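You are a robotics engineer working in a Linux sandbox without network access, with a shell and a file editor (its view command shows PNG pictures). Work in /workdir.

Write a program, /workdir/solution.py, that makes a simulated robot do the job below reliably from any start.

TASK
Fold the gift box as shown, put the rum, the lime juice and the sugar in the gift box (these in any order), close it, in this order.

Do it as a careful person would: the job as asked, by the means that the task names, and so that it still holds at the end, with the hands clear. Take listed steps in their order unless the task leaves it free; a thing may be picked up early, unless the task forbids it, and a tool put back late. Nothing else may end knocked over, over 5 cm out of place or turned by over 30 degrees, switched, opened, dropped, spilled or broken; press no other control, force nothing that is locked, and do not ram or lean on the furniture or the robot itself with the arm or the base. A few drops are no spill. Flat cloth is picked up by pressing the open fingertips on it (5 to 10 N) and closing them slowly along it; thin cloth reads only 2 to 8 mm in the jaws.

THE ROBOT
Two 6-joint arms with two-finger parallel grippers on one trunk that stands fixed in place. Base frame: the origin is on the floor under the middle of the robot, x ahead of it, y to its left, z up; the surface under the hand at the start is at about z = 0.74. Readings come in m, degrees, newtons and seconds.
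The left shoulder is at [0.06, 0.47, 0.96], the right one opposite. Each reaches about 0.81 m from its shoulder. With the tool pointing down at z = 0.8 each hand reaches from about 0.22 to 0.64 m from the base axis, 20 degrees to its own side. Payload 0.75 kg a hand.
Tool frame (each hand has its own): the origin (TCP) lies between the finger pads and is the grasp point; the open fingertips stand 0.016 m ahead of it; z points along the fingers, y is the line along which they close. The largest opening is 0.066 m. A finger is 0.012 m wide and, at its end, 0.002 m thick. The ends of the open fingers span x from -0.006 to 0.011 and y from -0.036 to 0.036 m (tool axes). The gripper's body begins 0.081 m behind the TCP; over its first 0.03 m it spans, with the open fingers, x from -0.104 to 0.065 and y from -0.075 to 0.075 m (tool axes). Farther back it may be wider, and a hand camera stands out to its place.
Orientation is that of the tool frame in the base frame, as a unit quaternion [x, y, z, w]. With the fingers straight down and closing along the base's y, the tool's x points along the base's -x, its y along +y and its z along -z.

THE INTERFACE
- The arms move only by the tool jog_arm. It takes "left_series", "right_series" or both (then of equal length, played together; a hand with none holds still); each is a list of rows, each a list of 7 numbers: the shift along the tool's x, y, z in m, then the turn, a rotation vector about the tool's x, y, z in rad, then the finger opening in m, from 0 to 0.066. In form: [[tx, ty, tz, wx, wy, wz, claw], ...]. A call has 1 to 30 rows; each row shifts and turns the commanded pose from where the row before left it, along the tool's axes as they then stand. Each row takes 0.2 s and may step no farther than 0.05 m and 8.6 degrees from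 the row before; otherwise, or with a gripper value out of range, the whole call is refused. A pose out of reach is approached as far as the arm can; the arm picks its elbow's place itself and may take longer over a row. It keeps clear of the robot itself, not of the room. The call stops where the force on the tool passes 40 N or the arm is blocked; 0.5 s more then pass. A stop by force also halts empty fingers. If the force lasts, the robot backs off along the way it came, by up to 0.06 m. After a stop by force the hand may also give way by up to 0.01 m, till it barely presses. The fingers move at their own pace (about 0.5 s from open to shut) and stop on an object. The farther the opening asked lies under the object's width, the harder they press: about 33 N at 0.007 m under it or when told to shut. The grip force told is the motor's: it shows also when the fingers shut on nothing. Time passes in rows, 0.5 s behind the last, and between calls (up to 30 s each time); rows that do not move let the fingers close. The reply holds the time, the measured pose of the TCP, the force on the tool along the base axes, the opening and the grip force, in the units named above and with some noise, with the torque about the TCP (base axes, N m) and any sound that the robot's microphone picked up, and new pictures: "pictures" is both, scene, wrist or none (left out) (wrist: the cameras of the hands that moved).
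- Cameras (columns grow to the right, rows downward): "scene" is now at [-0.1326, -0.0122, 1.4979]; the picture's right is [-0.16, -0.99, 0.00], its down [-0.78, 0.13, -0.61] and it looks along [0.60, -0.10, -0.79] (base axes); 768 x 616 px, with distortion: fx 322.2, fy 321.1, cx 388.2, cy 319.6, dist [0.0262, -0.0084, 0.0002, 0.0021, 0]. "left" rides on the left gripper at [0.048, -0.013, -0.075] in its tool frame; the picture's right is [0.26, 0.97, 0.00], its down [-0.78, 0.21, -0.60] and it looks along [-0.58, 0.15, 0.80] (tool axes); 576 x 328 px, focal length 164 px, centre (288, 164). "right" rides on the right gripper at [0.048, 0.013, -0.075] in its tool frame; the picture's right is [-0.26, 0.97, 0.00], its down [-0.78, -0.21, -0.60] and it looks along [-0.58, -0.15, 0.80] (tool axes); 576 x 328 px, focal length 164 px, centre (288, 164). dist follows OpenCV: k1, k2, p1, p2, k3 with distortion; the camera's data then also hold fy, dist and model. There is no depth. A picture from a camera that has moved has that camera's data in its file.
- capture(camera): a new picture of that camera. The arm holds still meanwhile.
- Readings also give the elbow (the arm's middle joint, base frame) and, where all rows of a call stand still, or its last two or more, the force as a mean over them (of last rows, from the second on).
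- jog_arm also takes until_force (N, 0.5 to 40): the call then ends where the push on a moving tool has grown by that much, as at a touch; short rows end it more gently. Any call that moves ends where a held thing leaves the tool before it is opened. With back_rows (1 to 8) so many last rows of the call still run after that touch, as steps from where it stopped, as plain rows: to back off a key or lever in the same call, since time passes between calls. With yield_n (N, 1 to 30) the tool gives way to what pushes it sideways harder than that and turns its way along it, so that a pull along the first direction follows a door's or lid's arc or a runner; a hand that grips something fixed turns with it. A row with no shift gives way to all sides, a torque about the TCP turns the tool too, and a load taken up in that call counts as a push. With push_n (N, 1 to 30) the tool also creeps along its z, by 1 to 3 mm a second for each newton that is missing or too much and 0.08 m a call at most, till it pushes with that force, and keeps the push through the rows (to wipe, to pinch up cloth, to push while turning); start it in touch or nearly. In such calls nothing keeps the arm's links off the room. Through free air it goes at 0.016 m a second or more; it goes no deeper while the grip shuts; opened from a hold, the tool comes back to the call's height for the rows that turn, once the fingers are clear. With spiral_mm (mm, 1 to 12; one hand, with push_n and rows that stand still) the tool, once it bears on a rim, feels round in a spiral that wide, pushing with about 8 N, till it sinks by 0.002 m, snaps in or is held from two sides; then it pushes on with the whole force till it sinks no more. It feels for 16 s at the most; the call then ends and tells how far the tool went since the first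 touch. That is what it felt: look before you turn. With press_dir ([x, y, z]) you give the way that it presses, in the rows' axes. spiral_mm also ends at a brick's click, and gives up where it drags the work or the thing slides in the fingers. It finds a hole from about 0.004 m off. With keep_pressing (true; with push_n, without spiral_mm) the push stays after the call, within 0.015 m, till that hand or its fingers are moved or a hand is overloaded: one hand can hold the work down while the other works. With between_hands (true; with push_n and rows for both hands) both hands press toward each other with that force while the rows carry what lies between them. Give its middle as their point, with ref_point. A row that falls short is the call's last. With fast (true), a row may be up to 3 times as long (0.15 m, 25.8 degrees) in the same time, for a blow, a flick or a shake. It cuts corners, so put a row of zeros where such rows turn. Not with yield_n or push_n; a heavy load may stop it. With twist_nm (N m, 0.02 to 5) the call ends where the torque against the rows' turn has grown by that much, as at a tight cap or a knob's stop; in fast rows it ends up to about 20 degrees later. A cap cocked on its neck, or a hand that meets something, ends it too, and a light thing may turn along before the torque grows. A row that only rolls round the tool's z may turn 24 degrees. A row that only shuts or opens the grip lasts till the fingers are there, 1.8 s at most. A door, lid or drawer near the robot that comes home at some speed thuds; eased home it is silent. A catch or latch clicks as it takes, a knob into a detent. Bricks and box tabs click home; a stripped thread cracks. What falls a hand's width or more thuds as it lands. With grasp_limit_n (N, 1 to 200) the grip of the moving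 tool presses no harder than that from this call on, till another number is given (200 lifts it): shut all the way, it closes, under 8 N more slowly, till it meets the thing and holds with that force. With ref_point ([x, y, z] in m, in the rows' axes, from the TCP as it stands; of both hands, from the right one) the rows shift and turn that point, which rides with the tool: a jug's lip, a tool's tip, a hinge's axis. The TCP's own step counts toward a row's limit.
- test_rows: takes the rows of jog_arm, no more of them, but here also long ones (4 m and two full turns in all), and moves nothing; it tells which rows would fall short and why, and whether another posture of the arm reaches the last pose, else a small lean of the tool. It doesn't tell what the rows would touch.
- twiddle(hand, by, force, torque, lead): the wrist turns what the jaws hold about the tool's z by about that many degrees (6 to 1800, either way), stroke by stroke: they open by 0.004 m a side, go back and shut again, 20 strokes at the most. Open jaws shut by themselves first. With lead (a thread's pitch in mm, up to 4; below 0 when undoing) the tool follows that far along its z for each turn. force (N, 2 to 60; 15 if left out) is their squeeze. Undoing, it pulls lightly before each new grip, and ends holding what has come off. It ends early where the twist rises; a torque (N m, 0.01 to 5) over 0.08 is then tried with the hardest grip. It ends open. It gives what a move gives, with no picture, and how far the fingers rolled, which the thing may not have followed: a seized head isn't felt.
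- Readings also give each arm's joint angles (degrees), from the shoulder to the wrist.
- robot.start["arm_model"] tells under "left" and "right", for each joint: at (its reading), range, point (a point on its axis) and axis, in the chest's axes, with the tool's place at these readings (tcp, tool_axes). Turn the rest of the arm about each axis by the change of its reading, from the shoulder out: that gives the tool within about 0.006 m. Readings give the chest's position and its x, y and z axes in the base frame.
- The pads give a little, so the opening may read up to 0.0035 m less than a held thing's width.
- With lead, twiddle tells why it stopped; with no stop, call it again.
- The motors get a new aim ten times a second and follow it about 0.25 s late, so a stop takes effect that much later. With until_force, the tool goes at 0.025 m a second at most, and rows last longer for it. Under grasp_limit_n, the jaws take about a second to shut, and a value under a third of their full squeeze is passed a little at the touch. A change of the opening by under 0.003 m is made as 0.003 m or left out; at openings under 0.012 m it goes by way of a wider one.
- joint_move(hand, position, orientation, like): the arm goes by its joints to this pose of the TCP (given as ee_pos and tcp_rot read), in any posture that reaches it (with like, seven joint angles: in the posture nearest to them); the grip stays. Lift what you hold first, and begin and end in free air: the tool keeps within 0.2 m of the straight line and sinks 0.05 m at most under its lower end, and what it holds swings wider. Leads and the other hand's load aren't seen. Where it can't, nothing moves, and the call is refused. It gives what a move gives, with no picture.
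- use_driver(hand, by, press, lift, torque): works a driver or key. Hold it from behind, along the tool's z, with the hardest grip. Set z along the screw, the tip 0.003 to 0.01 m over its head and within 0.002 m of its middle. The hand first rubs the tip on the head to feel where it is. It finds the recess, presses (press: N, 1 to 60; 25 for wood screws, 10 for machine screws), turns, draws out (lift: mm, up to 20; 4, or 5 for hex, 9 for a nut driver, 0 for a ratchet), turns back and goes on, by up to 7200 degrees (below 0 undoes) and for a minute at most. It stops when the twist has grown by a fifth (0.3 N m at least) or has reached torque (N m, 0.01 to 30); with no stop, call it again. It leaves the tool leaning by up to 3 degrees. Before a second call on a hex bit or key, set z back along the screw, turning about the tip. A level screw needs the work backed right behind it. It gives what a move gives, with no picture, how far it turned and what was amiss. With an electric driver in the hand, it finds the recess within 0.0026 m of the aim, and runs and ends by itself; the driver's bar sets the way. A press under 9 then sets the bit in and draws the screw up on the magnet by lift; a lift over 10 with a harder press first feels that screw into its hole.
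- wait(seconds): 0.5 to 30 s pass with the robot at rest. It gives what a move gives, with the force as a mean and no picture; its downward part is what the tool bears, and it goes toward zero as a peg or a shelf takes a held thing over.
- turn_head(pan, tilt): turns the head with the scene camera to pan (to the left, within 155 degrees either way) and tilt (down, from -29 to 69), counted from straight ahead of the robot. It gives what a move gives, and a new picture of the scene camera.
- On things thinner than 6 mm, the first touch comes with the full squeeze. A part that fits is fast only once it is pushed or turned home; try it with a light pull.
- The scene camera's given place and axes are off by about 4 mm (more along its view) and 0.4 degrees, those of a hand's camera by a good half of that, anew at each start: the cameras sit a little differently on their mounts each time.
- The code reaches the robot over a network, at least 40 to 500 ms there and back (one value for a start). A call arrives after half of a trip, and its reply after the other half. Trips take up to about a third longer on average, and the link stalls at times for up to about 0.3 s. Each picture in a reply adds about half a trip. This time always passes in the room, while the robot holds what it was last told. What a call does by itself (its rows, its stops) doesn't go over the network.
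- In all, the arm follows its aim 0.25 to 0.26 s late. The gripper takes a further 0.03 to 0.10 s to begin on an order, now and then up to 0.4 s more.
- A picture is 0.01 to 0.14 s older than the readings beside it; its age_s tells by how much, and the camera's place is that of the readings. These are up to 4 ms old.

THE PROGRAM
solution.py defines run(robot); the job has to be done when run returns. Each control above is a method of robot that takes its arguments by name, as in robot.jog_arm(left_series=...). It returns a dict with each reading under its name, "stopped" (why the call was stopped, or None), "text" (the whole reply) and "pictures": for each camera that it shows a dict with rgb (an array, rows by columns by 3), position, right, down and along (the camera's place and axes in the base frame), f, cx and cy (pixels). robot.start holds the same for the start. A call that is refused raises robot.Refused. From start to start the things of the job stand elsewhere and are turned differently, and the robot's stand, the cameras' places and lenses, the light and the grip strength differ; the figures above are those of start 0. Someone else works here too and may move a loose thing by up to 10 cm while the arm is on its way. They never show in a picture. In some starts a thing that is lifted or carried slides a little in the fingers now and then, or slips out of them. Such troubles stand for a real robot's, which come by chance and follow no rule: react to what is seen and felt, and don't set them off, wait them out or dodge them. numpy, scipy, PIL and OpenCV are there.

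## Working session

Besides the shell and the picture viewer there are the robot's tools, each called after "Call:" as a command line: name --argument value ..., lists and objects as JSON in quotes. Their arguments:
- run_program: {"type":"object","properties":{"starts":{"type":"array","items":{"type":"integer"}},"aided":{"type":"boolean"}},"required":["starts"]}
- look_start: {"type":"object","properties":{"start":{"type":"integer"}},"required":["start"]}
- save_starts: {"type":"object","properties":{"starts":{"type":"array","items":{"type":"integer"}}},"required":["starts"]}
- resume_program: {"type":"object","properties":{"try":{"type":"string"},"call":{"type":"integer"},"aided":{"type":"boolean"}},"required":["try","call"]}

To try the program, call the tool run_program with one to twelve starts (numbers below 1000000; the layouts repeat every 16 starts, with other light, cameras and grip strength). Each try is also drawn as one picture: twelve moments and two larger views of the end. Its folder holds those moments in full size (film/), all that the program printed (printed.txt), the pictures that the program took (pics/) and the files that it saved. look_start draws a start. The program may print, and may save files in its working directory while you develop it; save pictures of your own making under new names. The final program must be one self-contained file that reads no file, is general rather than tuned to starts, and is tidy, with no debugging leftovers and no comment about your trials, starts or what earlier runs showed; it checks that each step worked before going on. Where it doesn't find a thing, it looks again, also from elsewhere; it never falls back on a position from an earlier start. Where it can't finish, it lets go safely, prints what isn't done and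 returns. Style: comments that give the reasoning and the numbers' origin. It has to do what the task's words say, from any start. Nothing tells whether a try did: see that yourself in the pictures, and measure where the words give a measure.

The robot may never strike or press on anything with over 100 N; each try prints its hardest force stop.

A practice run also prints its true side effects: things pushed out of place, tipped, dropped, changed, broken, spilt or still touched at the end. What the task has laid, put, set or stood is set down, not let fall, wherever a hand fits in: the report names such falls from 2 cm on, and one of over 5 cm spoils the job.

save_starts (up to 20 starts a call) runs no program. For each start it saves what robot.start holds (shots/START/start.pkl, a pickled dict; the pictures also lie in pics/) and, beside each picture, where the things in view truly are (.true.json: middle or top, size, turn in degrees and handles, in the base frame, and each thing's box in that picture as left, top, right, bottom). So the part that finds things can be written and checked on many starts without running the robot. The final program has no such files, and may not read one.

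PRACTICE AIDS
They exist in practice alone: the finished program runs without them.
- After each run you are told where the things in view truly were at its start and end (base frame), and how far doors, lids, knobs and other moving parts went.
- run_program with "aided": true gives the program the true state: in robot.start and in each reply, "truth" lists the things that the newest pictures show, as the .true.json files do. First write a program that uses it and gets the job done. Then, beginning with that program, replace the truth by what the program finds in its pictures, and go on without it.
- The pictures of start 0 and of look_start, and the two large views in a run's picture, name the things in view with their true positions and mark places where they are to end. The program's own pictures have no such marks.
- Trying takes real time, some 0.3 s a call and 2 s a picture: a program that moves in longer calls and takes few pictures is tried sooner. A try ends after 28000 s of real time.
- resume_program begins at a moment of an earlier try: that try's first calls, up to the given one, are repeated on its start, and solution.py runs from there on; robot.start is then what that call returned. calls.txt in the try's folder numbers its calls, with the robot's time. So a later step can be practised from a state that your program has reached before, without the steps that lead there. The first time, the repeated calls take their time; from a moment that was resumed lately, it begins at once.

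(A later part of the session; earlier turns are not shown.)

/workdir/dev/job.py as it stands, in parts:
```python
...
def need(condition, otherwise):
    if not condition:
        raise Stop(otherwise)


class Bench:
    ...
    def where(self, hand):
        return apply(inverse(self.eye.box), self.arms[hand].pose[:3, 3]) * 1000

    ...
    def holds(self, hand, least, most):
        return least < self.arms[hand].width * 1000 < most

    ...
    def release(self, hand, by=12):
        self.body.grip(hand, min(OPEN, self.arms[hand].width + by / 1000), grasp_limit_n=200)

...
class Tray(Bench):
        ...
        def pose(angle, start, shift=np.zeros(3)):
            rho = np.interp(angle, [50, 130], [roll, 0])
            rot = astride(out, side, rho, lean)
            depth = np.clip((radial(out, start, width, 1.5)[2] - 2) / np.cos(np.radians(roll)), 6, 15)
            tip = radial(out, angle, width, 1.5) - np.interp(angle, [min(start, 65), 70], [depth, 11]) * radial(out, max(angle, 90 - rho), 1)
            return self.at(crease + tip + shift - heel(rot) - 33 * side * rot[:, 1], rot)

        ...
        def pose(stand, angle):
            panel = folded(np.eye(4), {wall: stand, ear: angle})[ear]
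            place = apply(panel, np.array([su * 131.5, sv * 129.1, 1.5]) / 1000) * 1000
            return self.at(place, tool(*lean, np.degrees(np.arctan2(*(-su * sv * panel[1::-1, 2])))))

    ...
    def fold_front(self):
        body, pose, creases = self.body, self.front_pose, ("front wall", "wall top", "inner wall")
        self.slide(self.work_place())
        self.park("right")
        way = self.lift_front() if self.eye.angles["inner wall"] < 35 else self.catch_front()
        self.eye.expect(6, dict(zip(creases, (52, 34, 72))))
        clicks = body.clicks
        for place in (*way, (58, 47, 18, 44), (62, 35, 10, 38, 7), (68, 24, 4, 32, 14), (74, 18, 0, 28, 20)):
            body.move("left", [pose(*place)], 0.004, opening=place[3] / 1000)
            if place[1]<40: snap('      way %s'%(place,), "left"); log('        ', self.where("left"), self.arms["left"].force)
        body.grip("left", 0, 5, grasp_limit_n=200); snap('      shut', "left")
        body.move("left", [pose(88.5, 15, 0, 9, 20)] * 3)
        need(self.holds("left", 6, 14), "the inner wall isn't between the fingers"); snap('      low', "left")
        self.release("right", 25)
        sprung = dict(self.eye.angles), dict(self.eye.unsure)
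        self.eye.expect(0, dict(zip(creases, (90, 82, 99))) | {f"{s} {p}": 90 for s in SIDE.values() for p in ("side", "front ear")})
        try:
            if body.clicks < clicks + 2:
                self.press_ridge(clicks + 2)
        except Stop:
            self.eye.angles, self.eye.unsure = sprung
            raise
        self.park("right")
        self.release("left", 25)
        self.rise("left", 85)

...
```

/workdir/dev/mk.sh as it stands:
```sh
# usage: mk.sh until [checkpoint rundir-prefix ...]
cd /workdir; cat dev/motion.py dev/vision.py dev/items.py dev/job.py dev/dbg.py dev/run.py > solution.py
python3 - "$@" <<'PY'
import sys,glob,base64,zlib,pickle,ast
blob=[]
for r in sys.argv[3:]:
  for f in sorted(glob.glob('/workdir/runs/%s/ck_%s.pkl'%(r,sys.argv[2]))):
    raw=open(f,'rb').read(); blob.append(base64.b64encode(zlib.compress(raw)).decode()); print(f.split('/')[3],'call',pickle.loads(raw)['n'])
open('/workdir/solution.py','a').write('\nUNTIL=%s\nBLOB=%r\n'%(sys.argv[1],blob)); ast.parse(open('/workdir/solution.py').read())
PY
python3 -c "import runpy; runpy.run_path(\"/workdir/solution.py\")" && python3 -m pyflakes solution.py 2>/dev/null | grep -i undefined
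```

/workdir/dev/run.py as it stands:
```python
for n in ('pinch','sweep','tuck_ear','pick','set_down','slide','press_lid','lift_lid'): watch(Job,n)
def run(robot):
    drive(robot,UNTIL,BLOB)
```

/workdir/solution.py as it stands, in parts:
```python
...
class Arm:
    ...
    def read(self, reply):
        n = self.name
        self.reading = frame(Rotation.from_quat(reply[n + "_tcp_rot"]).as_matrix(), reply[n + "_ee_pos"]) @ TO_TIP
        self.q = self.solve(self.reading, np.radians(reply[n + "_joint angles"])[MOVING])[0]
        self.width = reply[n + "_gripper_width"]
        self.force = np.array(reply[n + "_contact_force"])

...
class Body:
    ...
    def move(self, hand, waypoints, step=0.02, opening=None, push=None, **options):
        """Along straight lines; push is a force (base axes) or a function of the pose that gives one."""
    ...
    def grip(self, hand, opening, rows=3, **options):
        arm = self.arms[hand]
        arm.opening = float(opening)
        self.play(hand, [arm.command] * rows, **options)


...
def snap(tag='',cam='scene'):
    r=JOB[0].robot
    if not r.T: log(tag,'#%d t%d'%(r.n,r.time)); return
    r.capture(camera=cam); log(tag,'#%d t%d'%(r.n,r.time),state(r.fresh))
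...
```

Call:
resume_program --try "086_start0" --call 289 --aided true

```text
start 0: the program ran to its end; ended at 723 s after 91 calls; force stops 0; side effects: none; picture: runs/087_start0/film.png
truly, at the start (base frame, m): gift box middle [0.375, -0.069, 0.741], turned -167.0 degrees; rum middle [0.313, 0.324, 0.751], turned 140.0 degrees; gift box inside top [0.375, -0.071, 0.743], turned -167.0 degrees; lime juice middle [0.274, -0.44, 0.75], turned -178.0 degrees; sugar middle [0.512, -0.509, 0.751], turned -35.0 degrees; gift box front wall middle [0.347, 0.051, 0.741], turned to -0.0 degrees (shut 90.0, open 0.0); gift box wall top middle [0.34, 0.08, 0.741], turned to -0.0 degrees (shut 90.0, open 0.0); gift box inner wall middle [0.334, 0.108, 0.741], turned to -0.0 degrees (shut 90.0, open 0.0); gift box left front ear middle [0.462, 0.076, 0.741], turned to -0.0 degrees (shut 90.0, open 0.0); gift box right front ear middle [0.232, 0.023, 0.741], turned to -0.0 degrees (shut 90.0, open 0.0); gift box lid flap middle [0.454, -0.415, 0.741], turned to 0.0 degrees (shut 90.0, open 0.0); gift box left side middle [0.49, -0.043, 0.741], turned to 0.0 degrees (shut 90.0, open 0.0); gift box right side middle [0.259, -0.096, 0.741], turned to 0.0 degrees (shut 90.0, open 0.0); gift box right lid wing middle [0.324, -0.332, 0.741], turned to 0.0 degrees (shut 90.0, open 0.0); gift box lid middle [0.429, -0.305, 0.741], turned to 0.0 degrees (shut 90.0, open 0.0); gift box back wall middle [0.402, -0.19, 0.741], turned to -0.0 degrees (shut 90.0, open 0.0)
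truly, at the end (base frame, m): gift box middle [0.35, 0.069, 0.742], turned -176.0 degrees; rum middle [0.322, 0.438, 0.751], turned 139.0 degrees; gift box inside top [0.35, 0.068, 0.743], turned -176.0 degrees; lime juice middle [0.321, -0.514, 0.75], turned -179.0 degrees; sugar middle [0.512, -0.509, 0.751], turned -35.0 degrees; gift box wall top middle [0.344, 0.163, 0.795], turned to 80.3 degrees (shut 90.0, open 0.0); gift box inner wall middle [0.344, 0.159, 0.77], turned to 98.8 degrees (shut 90.0, open 0.0); gift box front wall middle [0.344, 0.166, 0.768], turned to 89.6 degrees (shut 90.0, open 0.0); gift box left side middle [0.441, 0.075, 0.768], turned to 90.1 degrees (shut 90.0, open 0.0); gift box right side middle [0.259, 0.063, 0.768], turned to 89.8 degrees (shut 90.0, open 0.0); gift box left back ear middle [0.42, -0.027, 0.768], turned to 75.6 degrees (shut 90.0, open 0.0); gift box right back ear middle [0.294, -0.035, 0.768], turned to 75.0 degrees (shut 90.0, open 0.0); gift box back wall middle [0.358, -0.054, 0.742], turned to -0.1 degrees (shut 90.0, open 0.0); gift box lid flap middle [0.373, -0.285, 0.742], turned to 0.2 degrees (shut 90.0, open 0.0); gift box right lid wing middle [0.259, -0.182, 0.742], turned to 0.2 degrees (shut 90.0, open 0.0); gift box lid middle [0.366, -0.171, 0.741], turned to 0.1 degrees (shut 90.0, open 0.0)
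truly, parts that move: gift box front wall turns from 90 (shut) to 0 (open) degrees: -0 at the start, -0.1 to 90.4 on the way, 89.6 at the end; gift box wall top turns from 90 (shut) to 0 (open) degrees: -0 at the start, -0 to 97.7 on the way, 80.3 at the end; gift box inner wall turns from 90 (shut) to 0 (open) degrees: -0 at the start, -0 to 111.3 on the way, 98.8 at the end; gift box left front ear turns from 90 (shut) to 0 (open) degrees: -0 at the start, -75.3 to 146.2 on the way, 89.6 at the end; gift box right front ear turns from 90 (shut) to 0 (open) degrees: -0 at the start, -78.8 to 141 on the way, 89.6 at the end; gift box lid flap turns from 90 (shut) to 0 (open) degrees: 0 at the start, 0 to 0.4 on the way, 0.2 at the end; gift box left side turns from 90 (shut) to 0 (open) degrees: 0 at the start, -0.1 to 160.2 on the way, 90.1 at the end; gift box right side turns from 90 (shut) to 0 (open) degrees: 0 at the start, -0.1 to 161.8 on the way, 89.8 at the end
fold the front wall: the inner wall isn't between the fingers
```

```bash
cd /workdir; cut -c1-170 runs/087_*/log.txt | grep -v "left the tool"
```

```text
== 7 fold the front wall
   after slide  #290 t574 fFE75 nFE74 fBE76 fS92 nS92 box(352 73 741 y4 t0) rum(322 438 751 y139 t0) lime(321 -514 750 y-179 t0) sugar(512 -509 751 y-35 t0)
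      look #297 left 113 116 1.0 True err [ 3.5 -2.6] 0.4 | box(350 74 742 y4 t0) | est/true 
      look #299 right 78 121 0.6 True err [ 3.6 -2.1] 0.2 | nBE75 | est/true 
      width right 1.8
      way (62, 35, 10, 38, 7) #318 t631 FW88 WT97 IW27 fFE90 nFE90 fS90 nS90 box(348 71 741 y4 t0)
         [12.7 81.1 34.5] [-7.5  3.5  4. ]
      way (68, 24, 4, 32, 14) #322 t635 IW46 box(347 72 741 y4 t0)
         [12.9 85.2 26.9] [-8.2  4.5  6.6]
      way (74, 18, 0, 28, 20) #324 t636 IW59 box(347 72 741 y5 t0)
         [12.6 89.5 22.9] [-7.8  4.7  5. ]
      shut #326 t638 WT90 IW72 box(347 73 741 y5 t0)
      width left 16.6
!! fold the front wall: the inner wall isn't between the fingers
   FAILED #328 t640 WT81 IW85
   FAILED left #329 t640 
   FAILED right #330 t640 
      look #340 scene 375 396 5.5 True err [ 2.8 -4.1] -0.6 | FW90 WT70 IW109 box(348 72 742 y5 t0) | est/true FW 85/90 WT 33/70 IW 71/109
   after slide  #341 t662 
      look #343 right 76 133 0.7 True err [ 3.6 -2.9] -0.9 |  | est/true FW 85/90 WT 33/70 IW 71/109
      width right 1.8
      look #349 left 129 157 0.6 True err [ 1.7 -2.1] 0.3 | box(349 72 741 y4 t0) | est/true WT 33/70 IW 71/108 nS 92/90
      way (62, 35, 10, 38, 7) #355 t688 FW86 WT63 IW69 box(349 71 741 y4 t0)
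         [13.5 82.4 32. ] [-7.2  9.2  3.8]
      way (68, 24, 4, 32, 14) #357 t689 WT71 IW77
         [13.6 85.4 23.8] [-8.2  8.6  4.3]
      way (74, 18, 0, 28, 20) #359 t691 FW88 WT73 IW83
         [12.1 86.7 18.6] [-7.8  7.7  3.7]
      shut #361 t693 FW90 WT69 IW111 box(349 68 741 y3 t0)
      width left 8.2
      low #363 t694 
      look #367 right 55 112 1.1 True err [ 4.2 -0.5] -0.4 | box(350 68 742 y3 t0) | est/true WT 82/69 IW 99/111
      SOUND 373 click, click
      press 9 #374 t708 WT81 IW100 box(350 69 742 y4 t0)
         [-68.6  87.9  58.6] [-1.4 -5.5 17.9] 8.9
   end #380 t722 
```

```bash
cd /workdir; python3 - <<'E'
s=open('/workdir/dev/job.py').read()
a=s.index('        body.grip("left", 0, 5, grasp_limit_n=200); snap(\'      shut\''); b=s.index('        self.release("right", 25)\n        sprung')
s=s[:a]+'''        # The tabs scrape over the floor and jam there, unless the inner finger lifts the wall a little as it pushes.
        for _ in range(3):
            body.grip("left", 0, 4, grasp_limit_n=200); snap('      shut', "left")
            body.move("left", [pose(86, self.where("left")[2] + 5, 8, 12, 20)] * 4); snap('      lifted', "left")
            if self.holds("left", 6, 10):
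                break
            body.grip("left", 0.027)
            body.move("left", [pose(78, 10, 0, 27, 20)], 0.004)
        need(self.holds("left", 6, 10), "the inner wall isn't between the fingers")
        body.move("left", [pose(88.5, self.where("left")[2] - 3, -2, 9, 20)] * 4); snap('      low', "left")
'''+s[b:]
open('/workdir/dev/job.py','w').write(s)
E
sh dev/mk.sh 7 7 '086_*'; echo "TRIES=2" >> solution.py
```

```text
086_start0 call 289
086_start5 call 308
086_start9 call 300
```

Call:
resume_program --try "086_start0" --call 289 --aided true

```text
start 0: the program ran to its end; ended at 651 s after 43 calls; force stops 0; side effects: none; picture: runs/088_start0/film.png
truly, at the start (base frame, m): gift box middle [0.375, -0.069, 0.741], turned -167.0 degrees; rum middle [0.313, 0.324, 0.751], turned 140.0 degrees; gift box inside top [0.375, -0.071, 0.743], turned -167.0 degrees; lime juice middle [0.274, -0.44, 0.75], turned -178.0 degrees; sugar middle [0.512, -0.509, 0.751], turned -35.0 degrees; gift box front wall middle [0.347, 0.051, 0.741], turned to -0.0 degrees (shut 90.0, open 0.0); gift box wall top middle [0.34, 0.08, 0.741], turned to -0.0 degrees (shut 90.0, open 0.0); gift box inner wall middle [0.334, 0.108, 0.741], turned to -0.0 degrees (shut 90.0, open 0.0); gift box left front ear middle [0.462, 0.076, 0.741], turned to -0.0 degrees (shut 90.0, open 0.0); gift box right front ear middle [0.232, 0.023, 0.741], turned to -0.0 degrees (shut 90.0, open 0.0); gift box lid flap middle [0.454, -0.415, 0.741], turned to 0.0 degrees (shut 90.0, open 0.0); gift box left side middle [0.49, -0.043, 0.741], turned to 0.0 degrees (shut 90.0, open 0.0); gift box right side middle [0.259, -0.096, 0.741], turned to 0.0 degrees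 (shut 90.0, open 0.0); gift box right lid wing middle [0.324, -0.332, 0.741], turned to 0.0 degrees (shut 90.0, open 0.0); gift box lid middle [0.429, -0.305, 0.741], turned to 0.0 degrees (shut 90.0, open 0.0); gift box back wall middle [0.402, -0.19, 0.741], turned to -0.0 degrees (shut 90.0, open 0.0)
truly, at the end (base frame, m): gift box middle [0.347, 0.071, 0.741], turned -175.0 degrees; rum middle [0.322, 0.438, 0.751], turned 139.0 degrees; gift box inside top [0.347, 0.07, 0.743], turned -175.0 degrees; lime juice middle [0.321, -0.514, 0.75], turned -179.0 degrees; sugar middle [0.512, -0.509, 0.751], turned -35.0 degrees; gift box wall top middle [0.339, 0.165, 0.795], turned to 82.1 degrees (shut 90.0, open 0.0); gift box inner wall middle [0.34, 0.161, 0.769], turned to 97.0 degrees (shut 90.0, open 0.0); gift box front wall middle [0.339, 0.168, 0.768], turned to 89.5 degrees (shut 90.0, open 0.0); gift box left side middle [0.439, 0.079, 0.768], turned to 89.2 degrees (shut 90.0, open 0.0); gift box right side middle [0.256, 0.064, 0.768], turned to 89.7 degrees (shut 90.0, open 0.0); gift box left back ear middle [0.419, -0.023, 0.768], turned to 75.9 degrees (shut 90.0, open 0.0); gift box right back ear middle [0.292, -0.034, 0.768], turned to 75.2 degrees (shut 90.0, open 0.0); gift box back wall middle [0.357, -0.051, 0.742], turned to 0.0 degrees (shut 90.0, open 0.0); gift box lid flap middle [0.377, -0.282, 0.742], turned to 0.2 degrees (shut 90.0, open 0.0); gift box right lid wing middle [0.26, -0.181, 0.742], turned to 0.2 degrees (shut 90.0, open 0.0); gift box lid middle [0.367, -0.169, 0.742], turned to -0.1 degrees (shut 90.0, open 0.0)
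truly, parts that move: gift box front wall turns from 90 (shut) to 0 (open) degrees: -0 at the start, -0.1 to 90.5 on the way, 89.5 at the end; gift box wall top turns from 90 (shut) to 0 (open) degrees: -0 at the start, -0 to 97.4 on the way, 82.1 at the end; gift box inner wall turns from 90 (shut) to 0 (open) degrees: -0 at the start, -0 to 104.4 on the way, 97 at the end; gift box left front ear turns from 90 (shut) to 0 (open) degrees: -0 at the start, -0 to 94 on the way, 89.6 at the end; gift box right front ear turns from 90 (shut) to 0 (open) degrees: -0 at the start, -0 to 90.1 on the way, 89.6 at the end; gift box lid flap turns from 90 (shut) to 0 (open) degrees: 0 at the start, 0 to 0.3 on the way, 0.2 at the end; gift box left side turns from 90 (shut) to 0 (open) degrees: 0 at the start, 0 to 91.6 on the way, 89.2 at the end; gift box right side turns from 90 (shut) to 0 (open) degrees: 0 at the start, 0 to 91.9 on the way, 89.7 at the end
```

```bash
cd /workdir; cut -c1-170 runs/088_*/log.txt | grep -v "left the tool"
```

```text
== 7 fold the front wall
   after slide  #290 t574 fFE75 nFE74 fBE76 nBE75 fS92 nS92 box(352 73 741 y4 t0) rum(322 438 751 y139 t0) lime(321 -514 750 y-179 t0) sugar(512 -509 751 y-35 t0)
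      look #297 left 112 120 1.0 True err [ 3.4 -2.8] 0.4 | box(350 74 742 y4 t0) | est/true 
      look #299 right 66 122 0.5 True err [ 3.4 -1.5] 0.2 |  | est/true 
      width right 1.8
      way (62, 35, 10, 38, 7) #316 t628 FW88 WT97 IW31 fFE90 nFE90 fS90 nS90 box(347 70 741 y4 t0)
         [13.5 81.  33. ] [-6.5  5.5  6.2]
      way (68, 24, 4, 32, 14) #318 t630 IW50 box(347 71 741 y4 t0)
         [11.6 83.6 24. ] [-6.7  5.4  6.3]
      way (74, 18, 0, 28, 20) #320 t631 IW62
         [10.7 87.7 18. ] [-8.6  5.1  4.9]
      shut #322 t633 FW90 WT86 IW78 box(346 72 741 y5 t0)
      lifted #324 t635 WT76 IW104 box(347 72 741 y5 t0)
      width left 9.4
      width left 9.4
      SOUND 325 click, click
      low #326 t637 WT82 IW98
   end #332 t650 box(347 71 741 y5 t0)
```

```bash
cd /workdir; sh dev/mk.sh 21 7 '086_*'; echo "TRIES=2" >> solution.py
```

```text
086_start0 call 289
086_start5 call 308
086_start9 call 300
```

Call:
resume_program --try "086_start5" --call 308 --aided true

```text
start 5: the program ran to its end; ended at 1309 s after 320 calls; force stops 0; side effects: none; picture: runs/089_start5/film.png
truly, at the start (base frame, m): gift box middle [0.308, 0.027, 0.741], turned 162.0 degrees; rum middle [0.582, 0.317, 0.751], turned -109.0 degrees; gift box inside top [0.308, 0.026, 0.743], turned 162.0 degrees; lime juice middle [0.564, -0.332, 0.75], turned -9.0 degrees; sugar middle [0.34, -0.358, 0.751], turned -97.0 degrees; gift box front wall middle [0.347, 0.144, 0.741], turned to -0.0 degrees (shut 90.0, open 0.0); gift box left lid wing middle [0.333, -0.239, 0.741], turned to 0.0 degrees (shut 90.0, open 0.0); gift box wall top middle [0.357, 0.172, 0.741], turned to -0.0 degrees (shut 90.0, open 0.0); gift box inner wall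 middle [0.366, 0.2, 0.741], turned to -0.0 degrees (shut 90.0, open 0.0); gift box right front ear middle [0.235, 0.181, 0.741], turned to -0.0 degrees (shut 90.0, open 0.0); gift box left front ear middle [0.459, 0.106, 0.741], turned to -0.0 degrees (shut 90.0, open 0.0); gift box left back ear middle [0.382, -0.126, 0.741], turned to 0.0 degrees (shut 90.0, open 0.0); gift box lid middle [0.232, -0.202, 0.741], turned to 0.0 degrees (shut 90.0, open 0.0); gift box right side middle [0.196, 0.064, 0.741], turned to 0.0 degrees (shut 90.0, open 0.0); gift box left side middle [0.42, -0.01, 0.741], turned to 0.0 degrees (shut 90.0, open 0.0); gift box lid flap middle [0.196, -0.309, 0.741], turned to 0.0 degrees (shut 90.0, open 0.0)
truly, at the end (base frame, m): gift box middle [0.365, 0.06, 0.741], turned -180.0 degrees; rum middle [0.407, 0.073, 0.754], turned -180.0 degrees; lime juice middle [0.321, 0.087, 0.753], turned -179.0 degrees; sugar middle [0.359, 0.001, 0.754], turned 0.0 degrees; gift box wall top middle [0.365, 0.153, 0.795], turned to 81.3 degrees (shut 90.0, open 0.0); gift box front wall middle [0.365, 0.157, 0.768], turned to 89.5 degrees (shut 90.0, open 0.0); gift box inner wall middle [0.365, 0.15, 0.769], turned to 97.8 degrees (shut 90.0, open 0.0); gift box lid flap middle [0.365, 0.145, 0.773], turned to 88.0 degrees (shut 90.0, open 0.0); gift box lid middle [0.365, 0.053, 0.795], turned to 91.9 degrees (shut 90.0, open 0.0); gift box right lid wing middle [0.28, 0.057, 0.774], turned to 95.1 degrees (shut 90.0, open 0.0); gift box right side middle [0.273, 0.06, 0.768], turned to 89.6 degrees (shut 90.0, open 0.0); gift box left lid wing middle [0.45, 0.057, 0.774], turned to 95.8 degrees (shut 90.0, open 0.0); gift box left side middle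 [0.457, 0.06, 0.768], turned to 89.6 degrees (shut 90.0, open 0.0); gift box back wall middle [0.365, -0.038, 0.768], turned to 88.0 degrees (shut 90.0, open 0.0); gift box right back ear middle [0.303, -0.032, 0.768], turned to 93.3 degrees (shut 90.0, open 0.0)
truly, parts that move: gift box front wall turns from 90 (shut) to 0 (open) degrees: -0 at the start, -0.1 to 90.5 on the way, 89.5 at the end; gift box left lid wing turns from 90 (shut) to 0 (open) degrees: 0 at the start, 0 to 165.9 on the way, 95.8 at the end; gift box wall top turns from 90 (shut) to 0 (open) degrees: -0 at the start, -0 to 97.3 on the way, 81.3 at the end; gift box inner wall turns from 90 (shut) to 0 (open) degrees: -0 at the start, -0 to 110.2 on the way, 97.8 at the end; gift box right front ear turns from 90 (shut) to 0 (open) degrees: -0 at the start, -78.9 to 140.6 on the way, 89.6 at the end; gift box left front ear turns from 90 (shut) to 0 (open) degrees: -0 at the start, -73.2 to 143.6 on the way, 89.6 at the end; gift box left back ear turns from 90 (shut) to 0 (open) degrees: 0 at the start, -73.1 to 172 on the way, 93.4 at the end; gift box lid turns from 90 (shut) to 0 (open) degrees: 0 at the start, -1.6 to 112.7 on the way, 91.9 at the end
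```

```bash
cd /workdir; cut -c1-170 runs/089_*/log.txt | grep -vE "left the tool|^ +\[|   way"
```

```text
== 7 fold the front wall
      look #324 scene 365 373 0.9 True err [2.7 3.7] 0.1 | fFE74 nFE74 fS90 nS92 box(355 68 742 y1 t0) rum(533 432 751 y-107 t0) lime(524 -489 750 y-7 t0) sugar(348 -465 
   after slide  #325 t645 
      look #328 left 115 120 1.1 True err [1.5 1.9] 0.2 | fBE75 nBE75 | est/true 
      look #330 right 72 104 0.4 True err [1.8 2.9] -0.2 |  | est/true 
      width right 2.0
      shut #353 t693 WT93 IW68 box(352 64 741 y0 t0)
      lifted #355 t694 FW90 WT71 IW104
      width left 12.2
      shut #359 t699 IW110 box(351 65 742 y1 t0)
      lifted #361 t701 
      width left 9.3
      width left 9.3
      low #363 t703 WT75 IW105 box(352 64 741 y1 t0)
      look #367 right 86 126 0.6 True err [5.  4.9] -0.3 |  | est/true WT 82/75 IW 99/105
      press 9 #372 t715 WT80 IW100 box(352 64 742 y0 t0)
      SOUND 373 click, click
      press 12 #374 t716 box(352 64 741 y0 t0)
   end #380 t730 box(353 56 742 y0 t0)
== 8 crease the far back ear
      width left 33.9
      look #382 left 48 68 2.0 True err [1.7 5.5] 0.7 |  | est/true 
      width left 8.4
      look #387 right 90 114 0.5 True err [1.  4.9] 0.8 | box(359 61 742 y-1 t0) | est/true 
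   end #392 t758 fBE99 box(363 64 742 y0 t0)
== 9 crease the near back ear
      width left 8.4
      look #395 right 142 223 0.9 True err [1.1 3.5] 0.5 | box(365 70 742 y0 t0) | est/true 
   end #400 t777 nBE99 box(363 71 744 y-1 t0)
== 10 raise the lid
      width left 8.4
      look #404 right 149 156 2.3 True err [-0.4  2.8] 0.7 | BW3 box(358 64 745 y-1 t0) | est/true 
   after lift_lid 227 120 #409 t799 FL2 LID111 BW36 box(359 71 754 y-1 t7)
      look #414 scene 318 330 0.8 True err [2.1 4. ] 0.7 | LID55 BW0 box(357 65 742 y-1 t0) | est/true 
   end #415 t816 
== 11 fold the far wing
      width left 8.4
      look #417 right 227 238 0.5 True err [1.7 4.6] 0.4 | box(357 64 742 y-1 t0) | est/true 
      width right 2.0
      width right 2.0
   end #425 t840 FL-1 fW74 box(358 63 742 y-1 t0)
== 12 fold the near wing
      width left 8.4
      look #427 right 357 376 1.8 True err [2.5 4.1] 0.9 |  | est/true 
      width right 2.0
      width right 2.0
   end #435 t865 nW74 box(360 63 742 y0 t0)
== 13 fold the flap
      width left 8.4
      look #437 right 186 206 0.9 True err [-0.1  4.9] -0.0 |  | est/true 
      width right 2.0
      width right 2.0
   end #449 t897 FL81 LID7 box(359 63 742 y0 t0)
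== 14 crease the far wing
      width left 8.4
      look #459 right 91 112 1.4 True err [1.7 5.3] -0.1 | IW98 LID1 BW-2 box(359 62 742 y0 t0) | est/true 
      swept #464 t929 fW164
        lag -2.7 [  20.3 -267.    14.2] [6.2 1.1 5.5]
   after sweep right far wing 160 10 -12 3 #468 t937 fW97
      look #469 right 102 124 0.4 True err [1.4 5.5] 0.0 |  | est/true 
   end #470 t937 
== 15 crease the near wing
      width left 0.0
      look #473 right 55 79 1.1 True err [3.6 1.9] -0.1 |  | est/true 
      swept #478 t954 nW162
        lag -1.8 [ -23.1 -262.7   15.1] [-3.3  0.3  6.6]
   after sweep right near wing 160 10 12 3 #482 t962 nW96
      look #483 right 70 91 0.8 True err [ 2.5 -0.5] 0.1 |  | est/true 
   end #484 t962 
== 16 raise the back wall
      width left 0.0
      look #489 left 60 80 2.3 True err [0.7 4.6] 1.0 | box(357 66 742 y-1 t0) | est/true 
      width left 8.4
      look #494 right 164 175 0.8 True err [0.8 6.2] 0.0 | LID3 box(359 63 743 y-1 t0) | est/true 
   after lift_lid 183 92 #499 t997 LID85 BW35 box(360 67 755 y-1 t6)
      look #509 scene 332 370 0.9 True err [3. 5.] 0.6 | WT82 BW48 box(359 63 743 y-1 t0) | est/true 
   end #510 t1043 
== 17 turn the box
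      width left 8.4
      look #516 scene 354 419 1.0 True err [ 5.2 -5.3] 1.3 | box(358 -29 741 y89 t0) | est/true 
   end #517 t1062 
== 18 put in the sugar
      item sugar 0.90 [ 355. -460.] 53.0
      item sugar 0.85 [ 354. -462.] 53.0
      item sugar 0.79 [ 355. -462.] 53.0
      width right 49.3
   after pick right sugar #527 t1075 sugar(348 -464 751 y-128 t0)
      look #532 right 144 158 1.6 True err [ 5.7 -3.2] 1.1 | LID36 BW46 sugar(421 -36 815 y89 t1) | est/true 
   after set_down right sugar #538 t1101 sugar(418 -37 754 y89 t0)
      item sugar 0.77 [424.3 -30.3] -89.9
   end #542 t1106 
== 19 put in the lime juice
      item lime juice 0.80 [ 532. -479.] -6.5
      item lime juice 0.81 [ 532. -480.] -6.5
      item lime juice 0.67 [ 532. -479.] -6.5
      width right 43.2
   after pick right lime juice #555 t1132 
      look #560 right 52 86 0.7 True err [ 5.6 -1.2] 1.0 | lime(333 -75 818 y-90 t1) | est/true 
   after set_down right lime juice #566 t1159 box(356 -34 741 y91 t0) lime(329 -78 753 y-89 t0) sugar(416 -40 754 y90 t0)
      item lime juice 0.70 [333.3 -73.5] -88.5
   end #570 t1164 
== 20 put in the rum
      item rum 0.66 [532. 441.] -105.0
      item rum 0.49 [243. 605.] -178.0
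      item rum 0.45 [657. 192.] 85.0
      item rum 0.48 [ 673. -193.] 105.0
      item rum 0.48 [316. -46.] -3.5
      item rum 0.43 [394. -33.] 90.0
      item rum 0.82 [529. 441.] -106.5
      item rum 0.77 [529. 441.] -106.5
      width left 51.6
   after pick left rum #582 t1188 
      look #586 left 56 84 1.5 True err [ 5.9 -6. ] -0.2 | rum(344 16 818 y-91 t0) | est/true 
   after set_down left rum #591 t1208 box(355 -27 741 y90 t0) rum(342 15 754 y-90 t0) lime(327 -72 753 y-89 t0) sugar(414 -34 754 y90 t0)
      item rum 0.72 [345.3  19.8] -89.2
   end #595 t1213 
== 21 close the box
      width left 59.4
      look #597 left 52 56 1.6 True err [ 3.2 -3.2] 0.8 |  | est/true 
      width left 8.4
      look #606 left 208 290 1.2 True err [1.  3.1] 0.2 | box(365 62 741 y1 t0) rum(408 75 754 y-179 t0) lime(320 88 753 y-179 t0) sugar(359 2 754 y1 t0) | est/true 
      look #609 right 79 147 0.6 True err [1.2 6.5] 1.3 | LID34 BW44 box(365 59 741 y0 t0) rum(408 72 754 y-179 t0) lime(321 86 753 y-179 t0) sugar(359 0 754 y0 t0) | est
   after press_lid  #613 t1261 fBE89 nBE89 FL79 LID80 BW86 box(365 58 741 y0 t0) rum(408 72 754 y-180 t0) sugar(359 -1 754 y0 t0)
   after press_lid  #618 t1278 fBE94 nBE94 FL89 LID91 BW91 box(365 60 741 y0 t0) rum(407 73 754 y-180 t0) lime(320 87 753 y-179 t0) sugar(358 1 754 y0 t0)
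      look #627 scene 264 292 2.3 True err [2.9 6.1] 1.0 | BW88 lime(321 87 753 y-179 t0) sugar(359 1 754 y0 t0) | est/true nBE 100/93 FL 77/88
   end #628 t1307 
```

View /workdir/runs/089_start5/film.png

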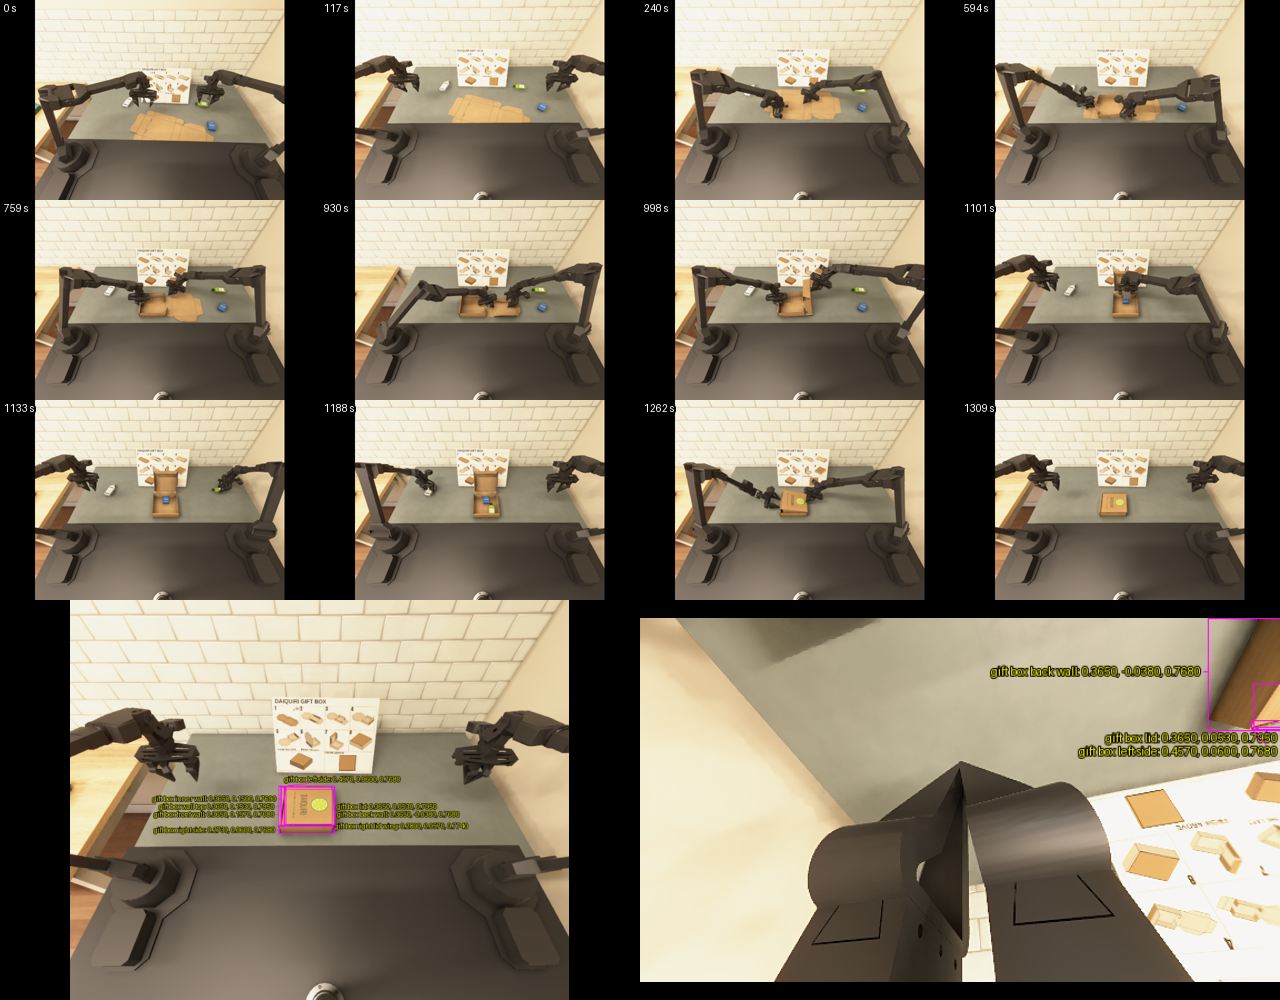

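```bash
cd /workdir; cp dev/job.py dev/job_v089.py; sh dev/mk.sh 21; echo "TRIES=3" >> solution.py
```

```text
(no output)
```

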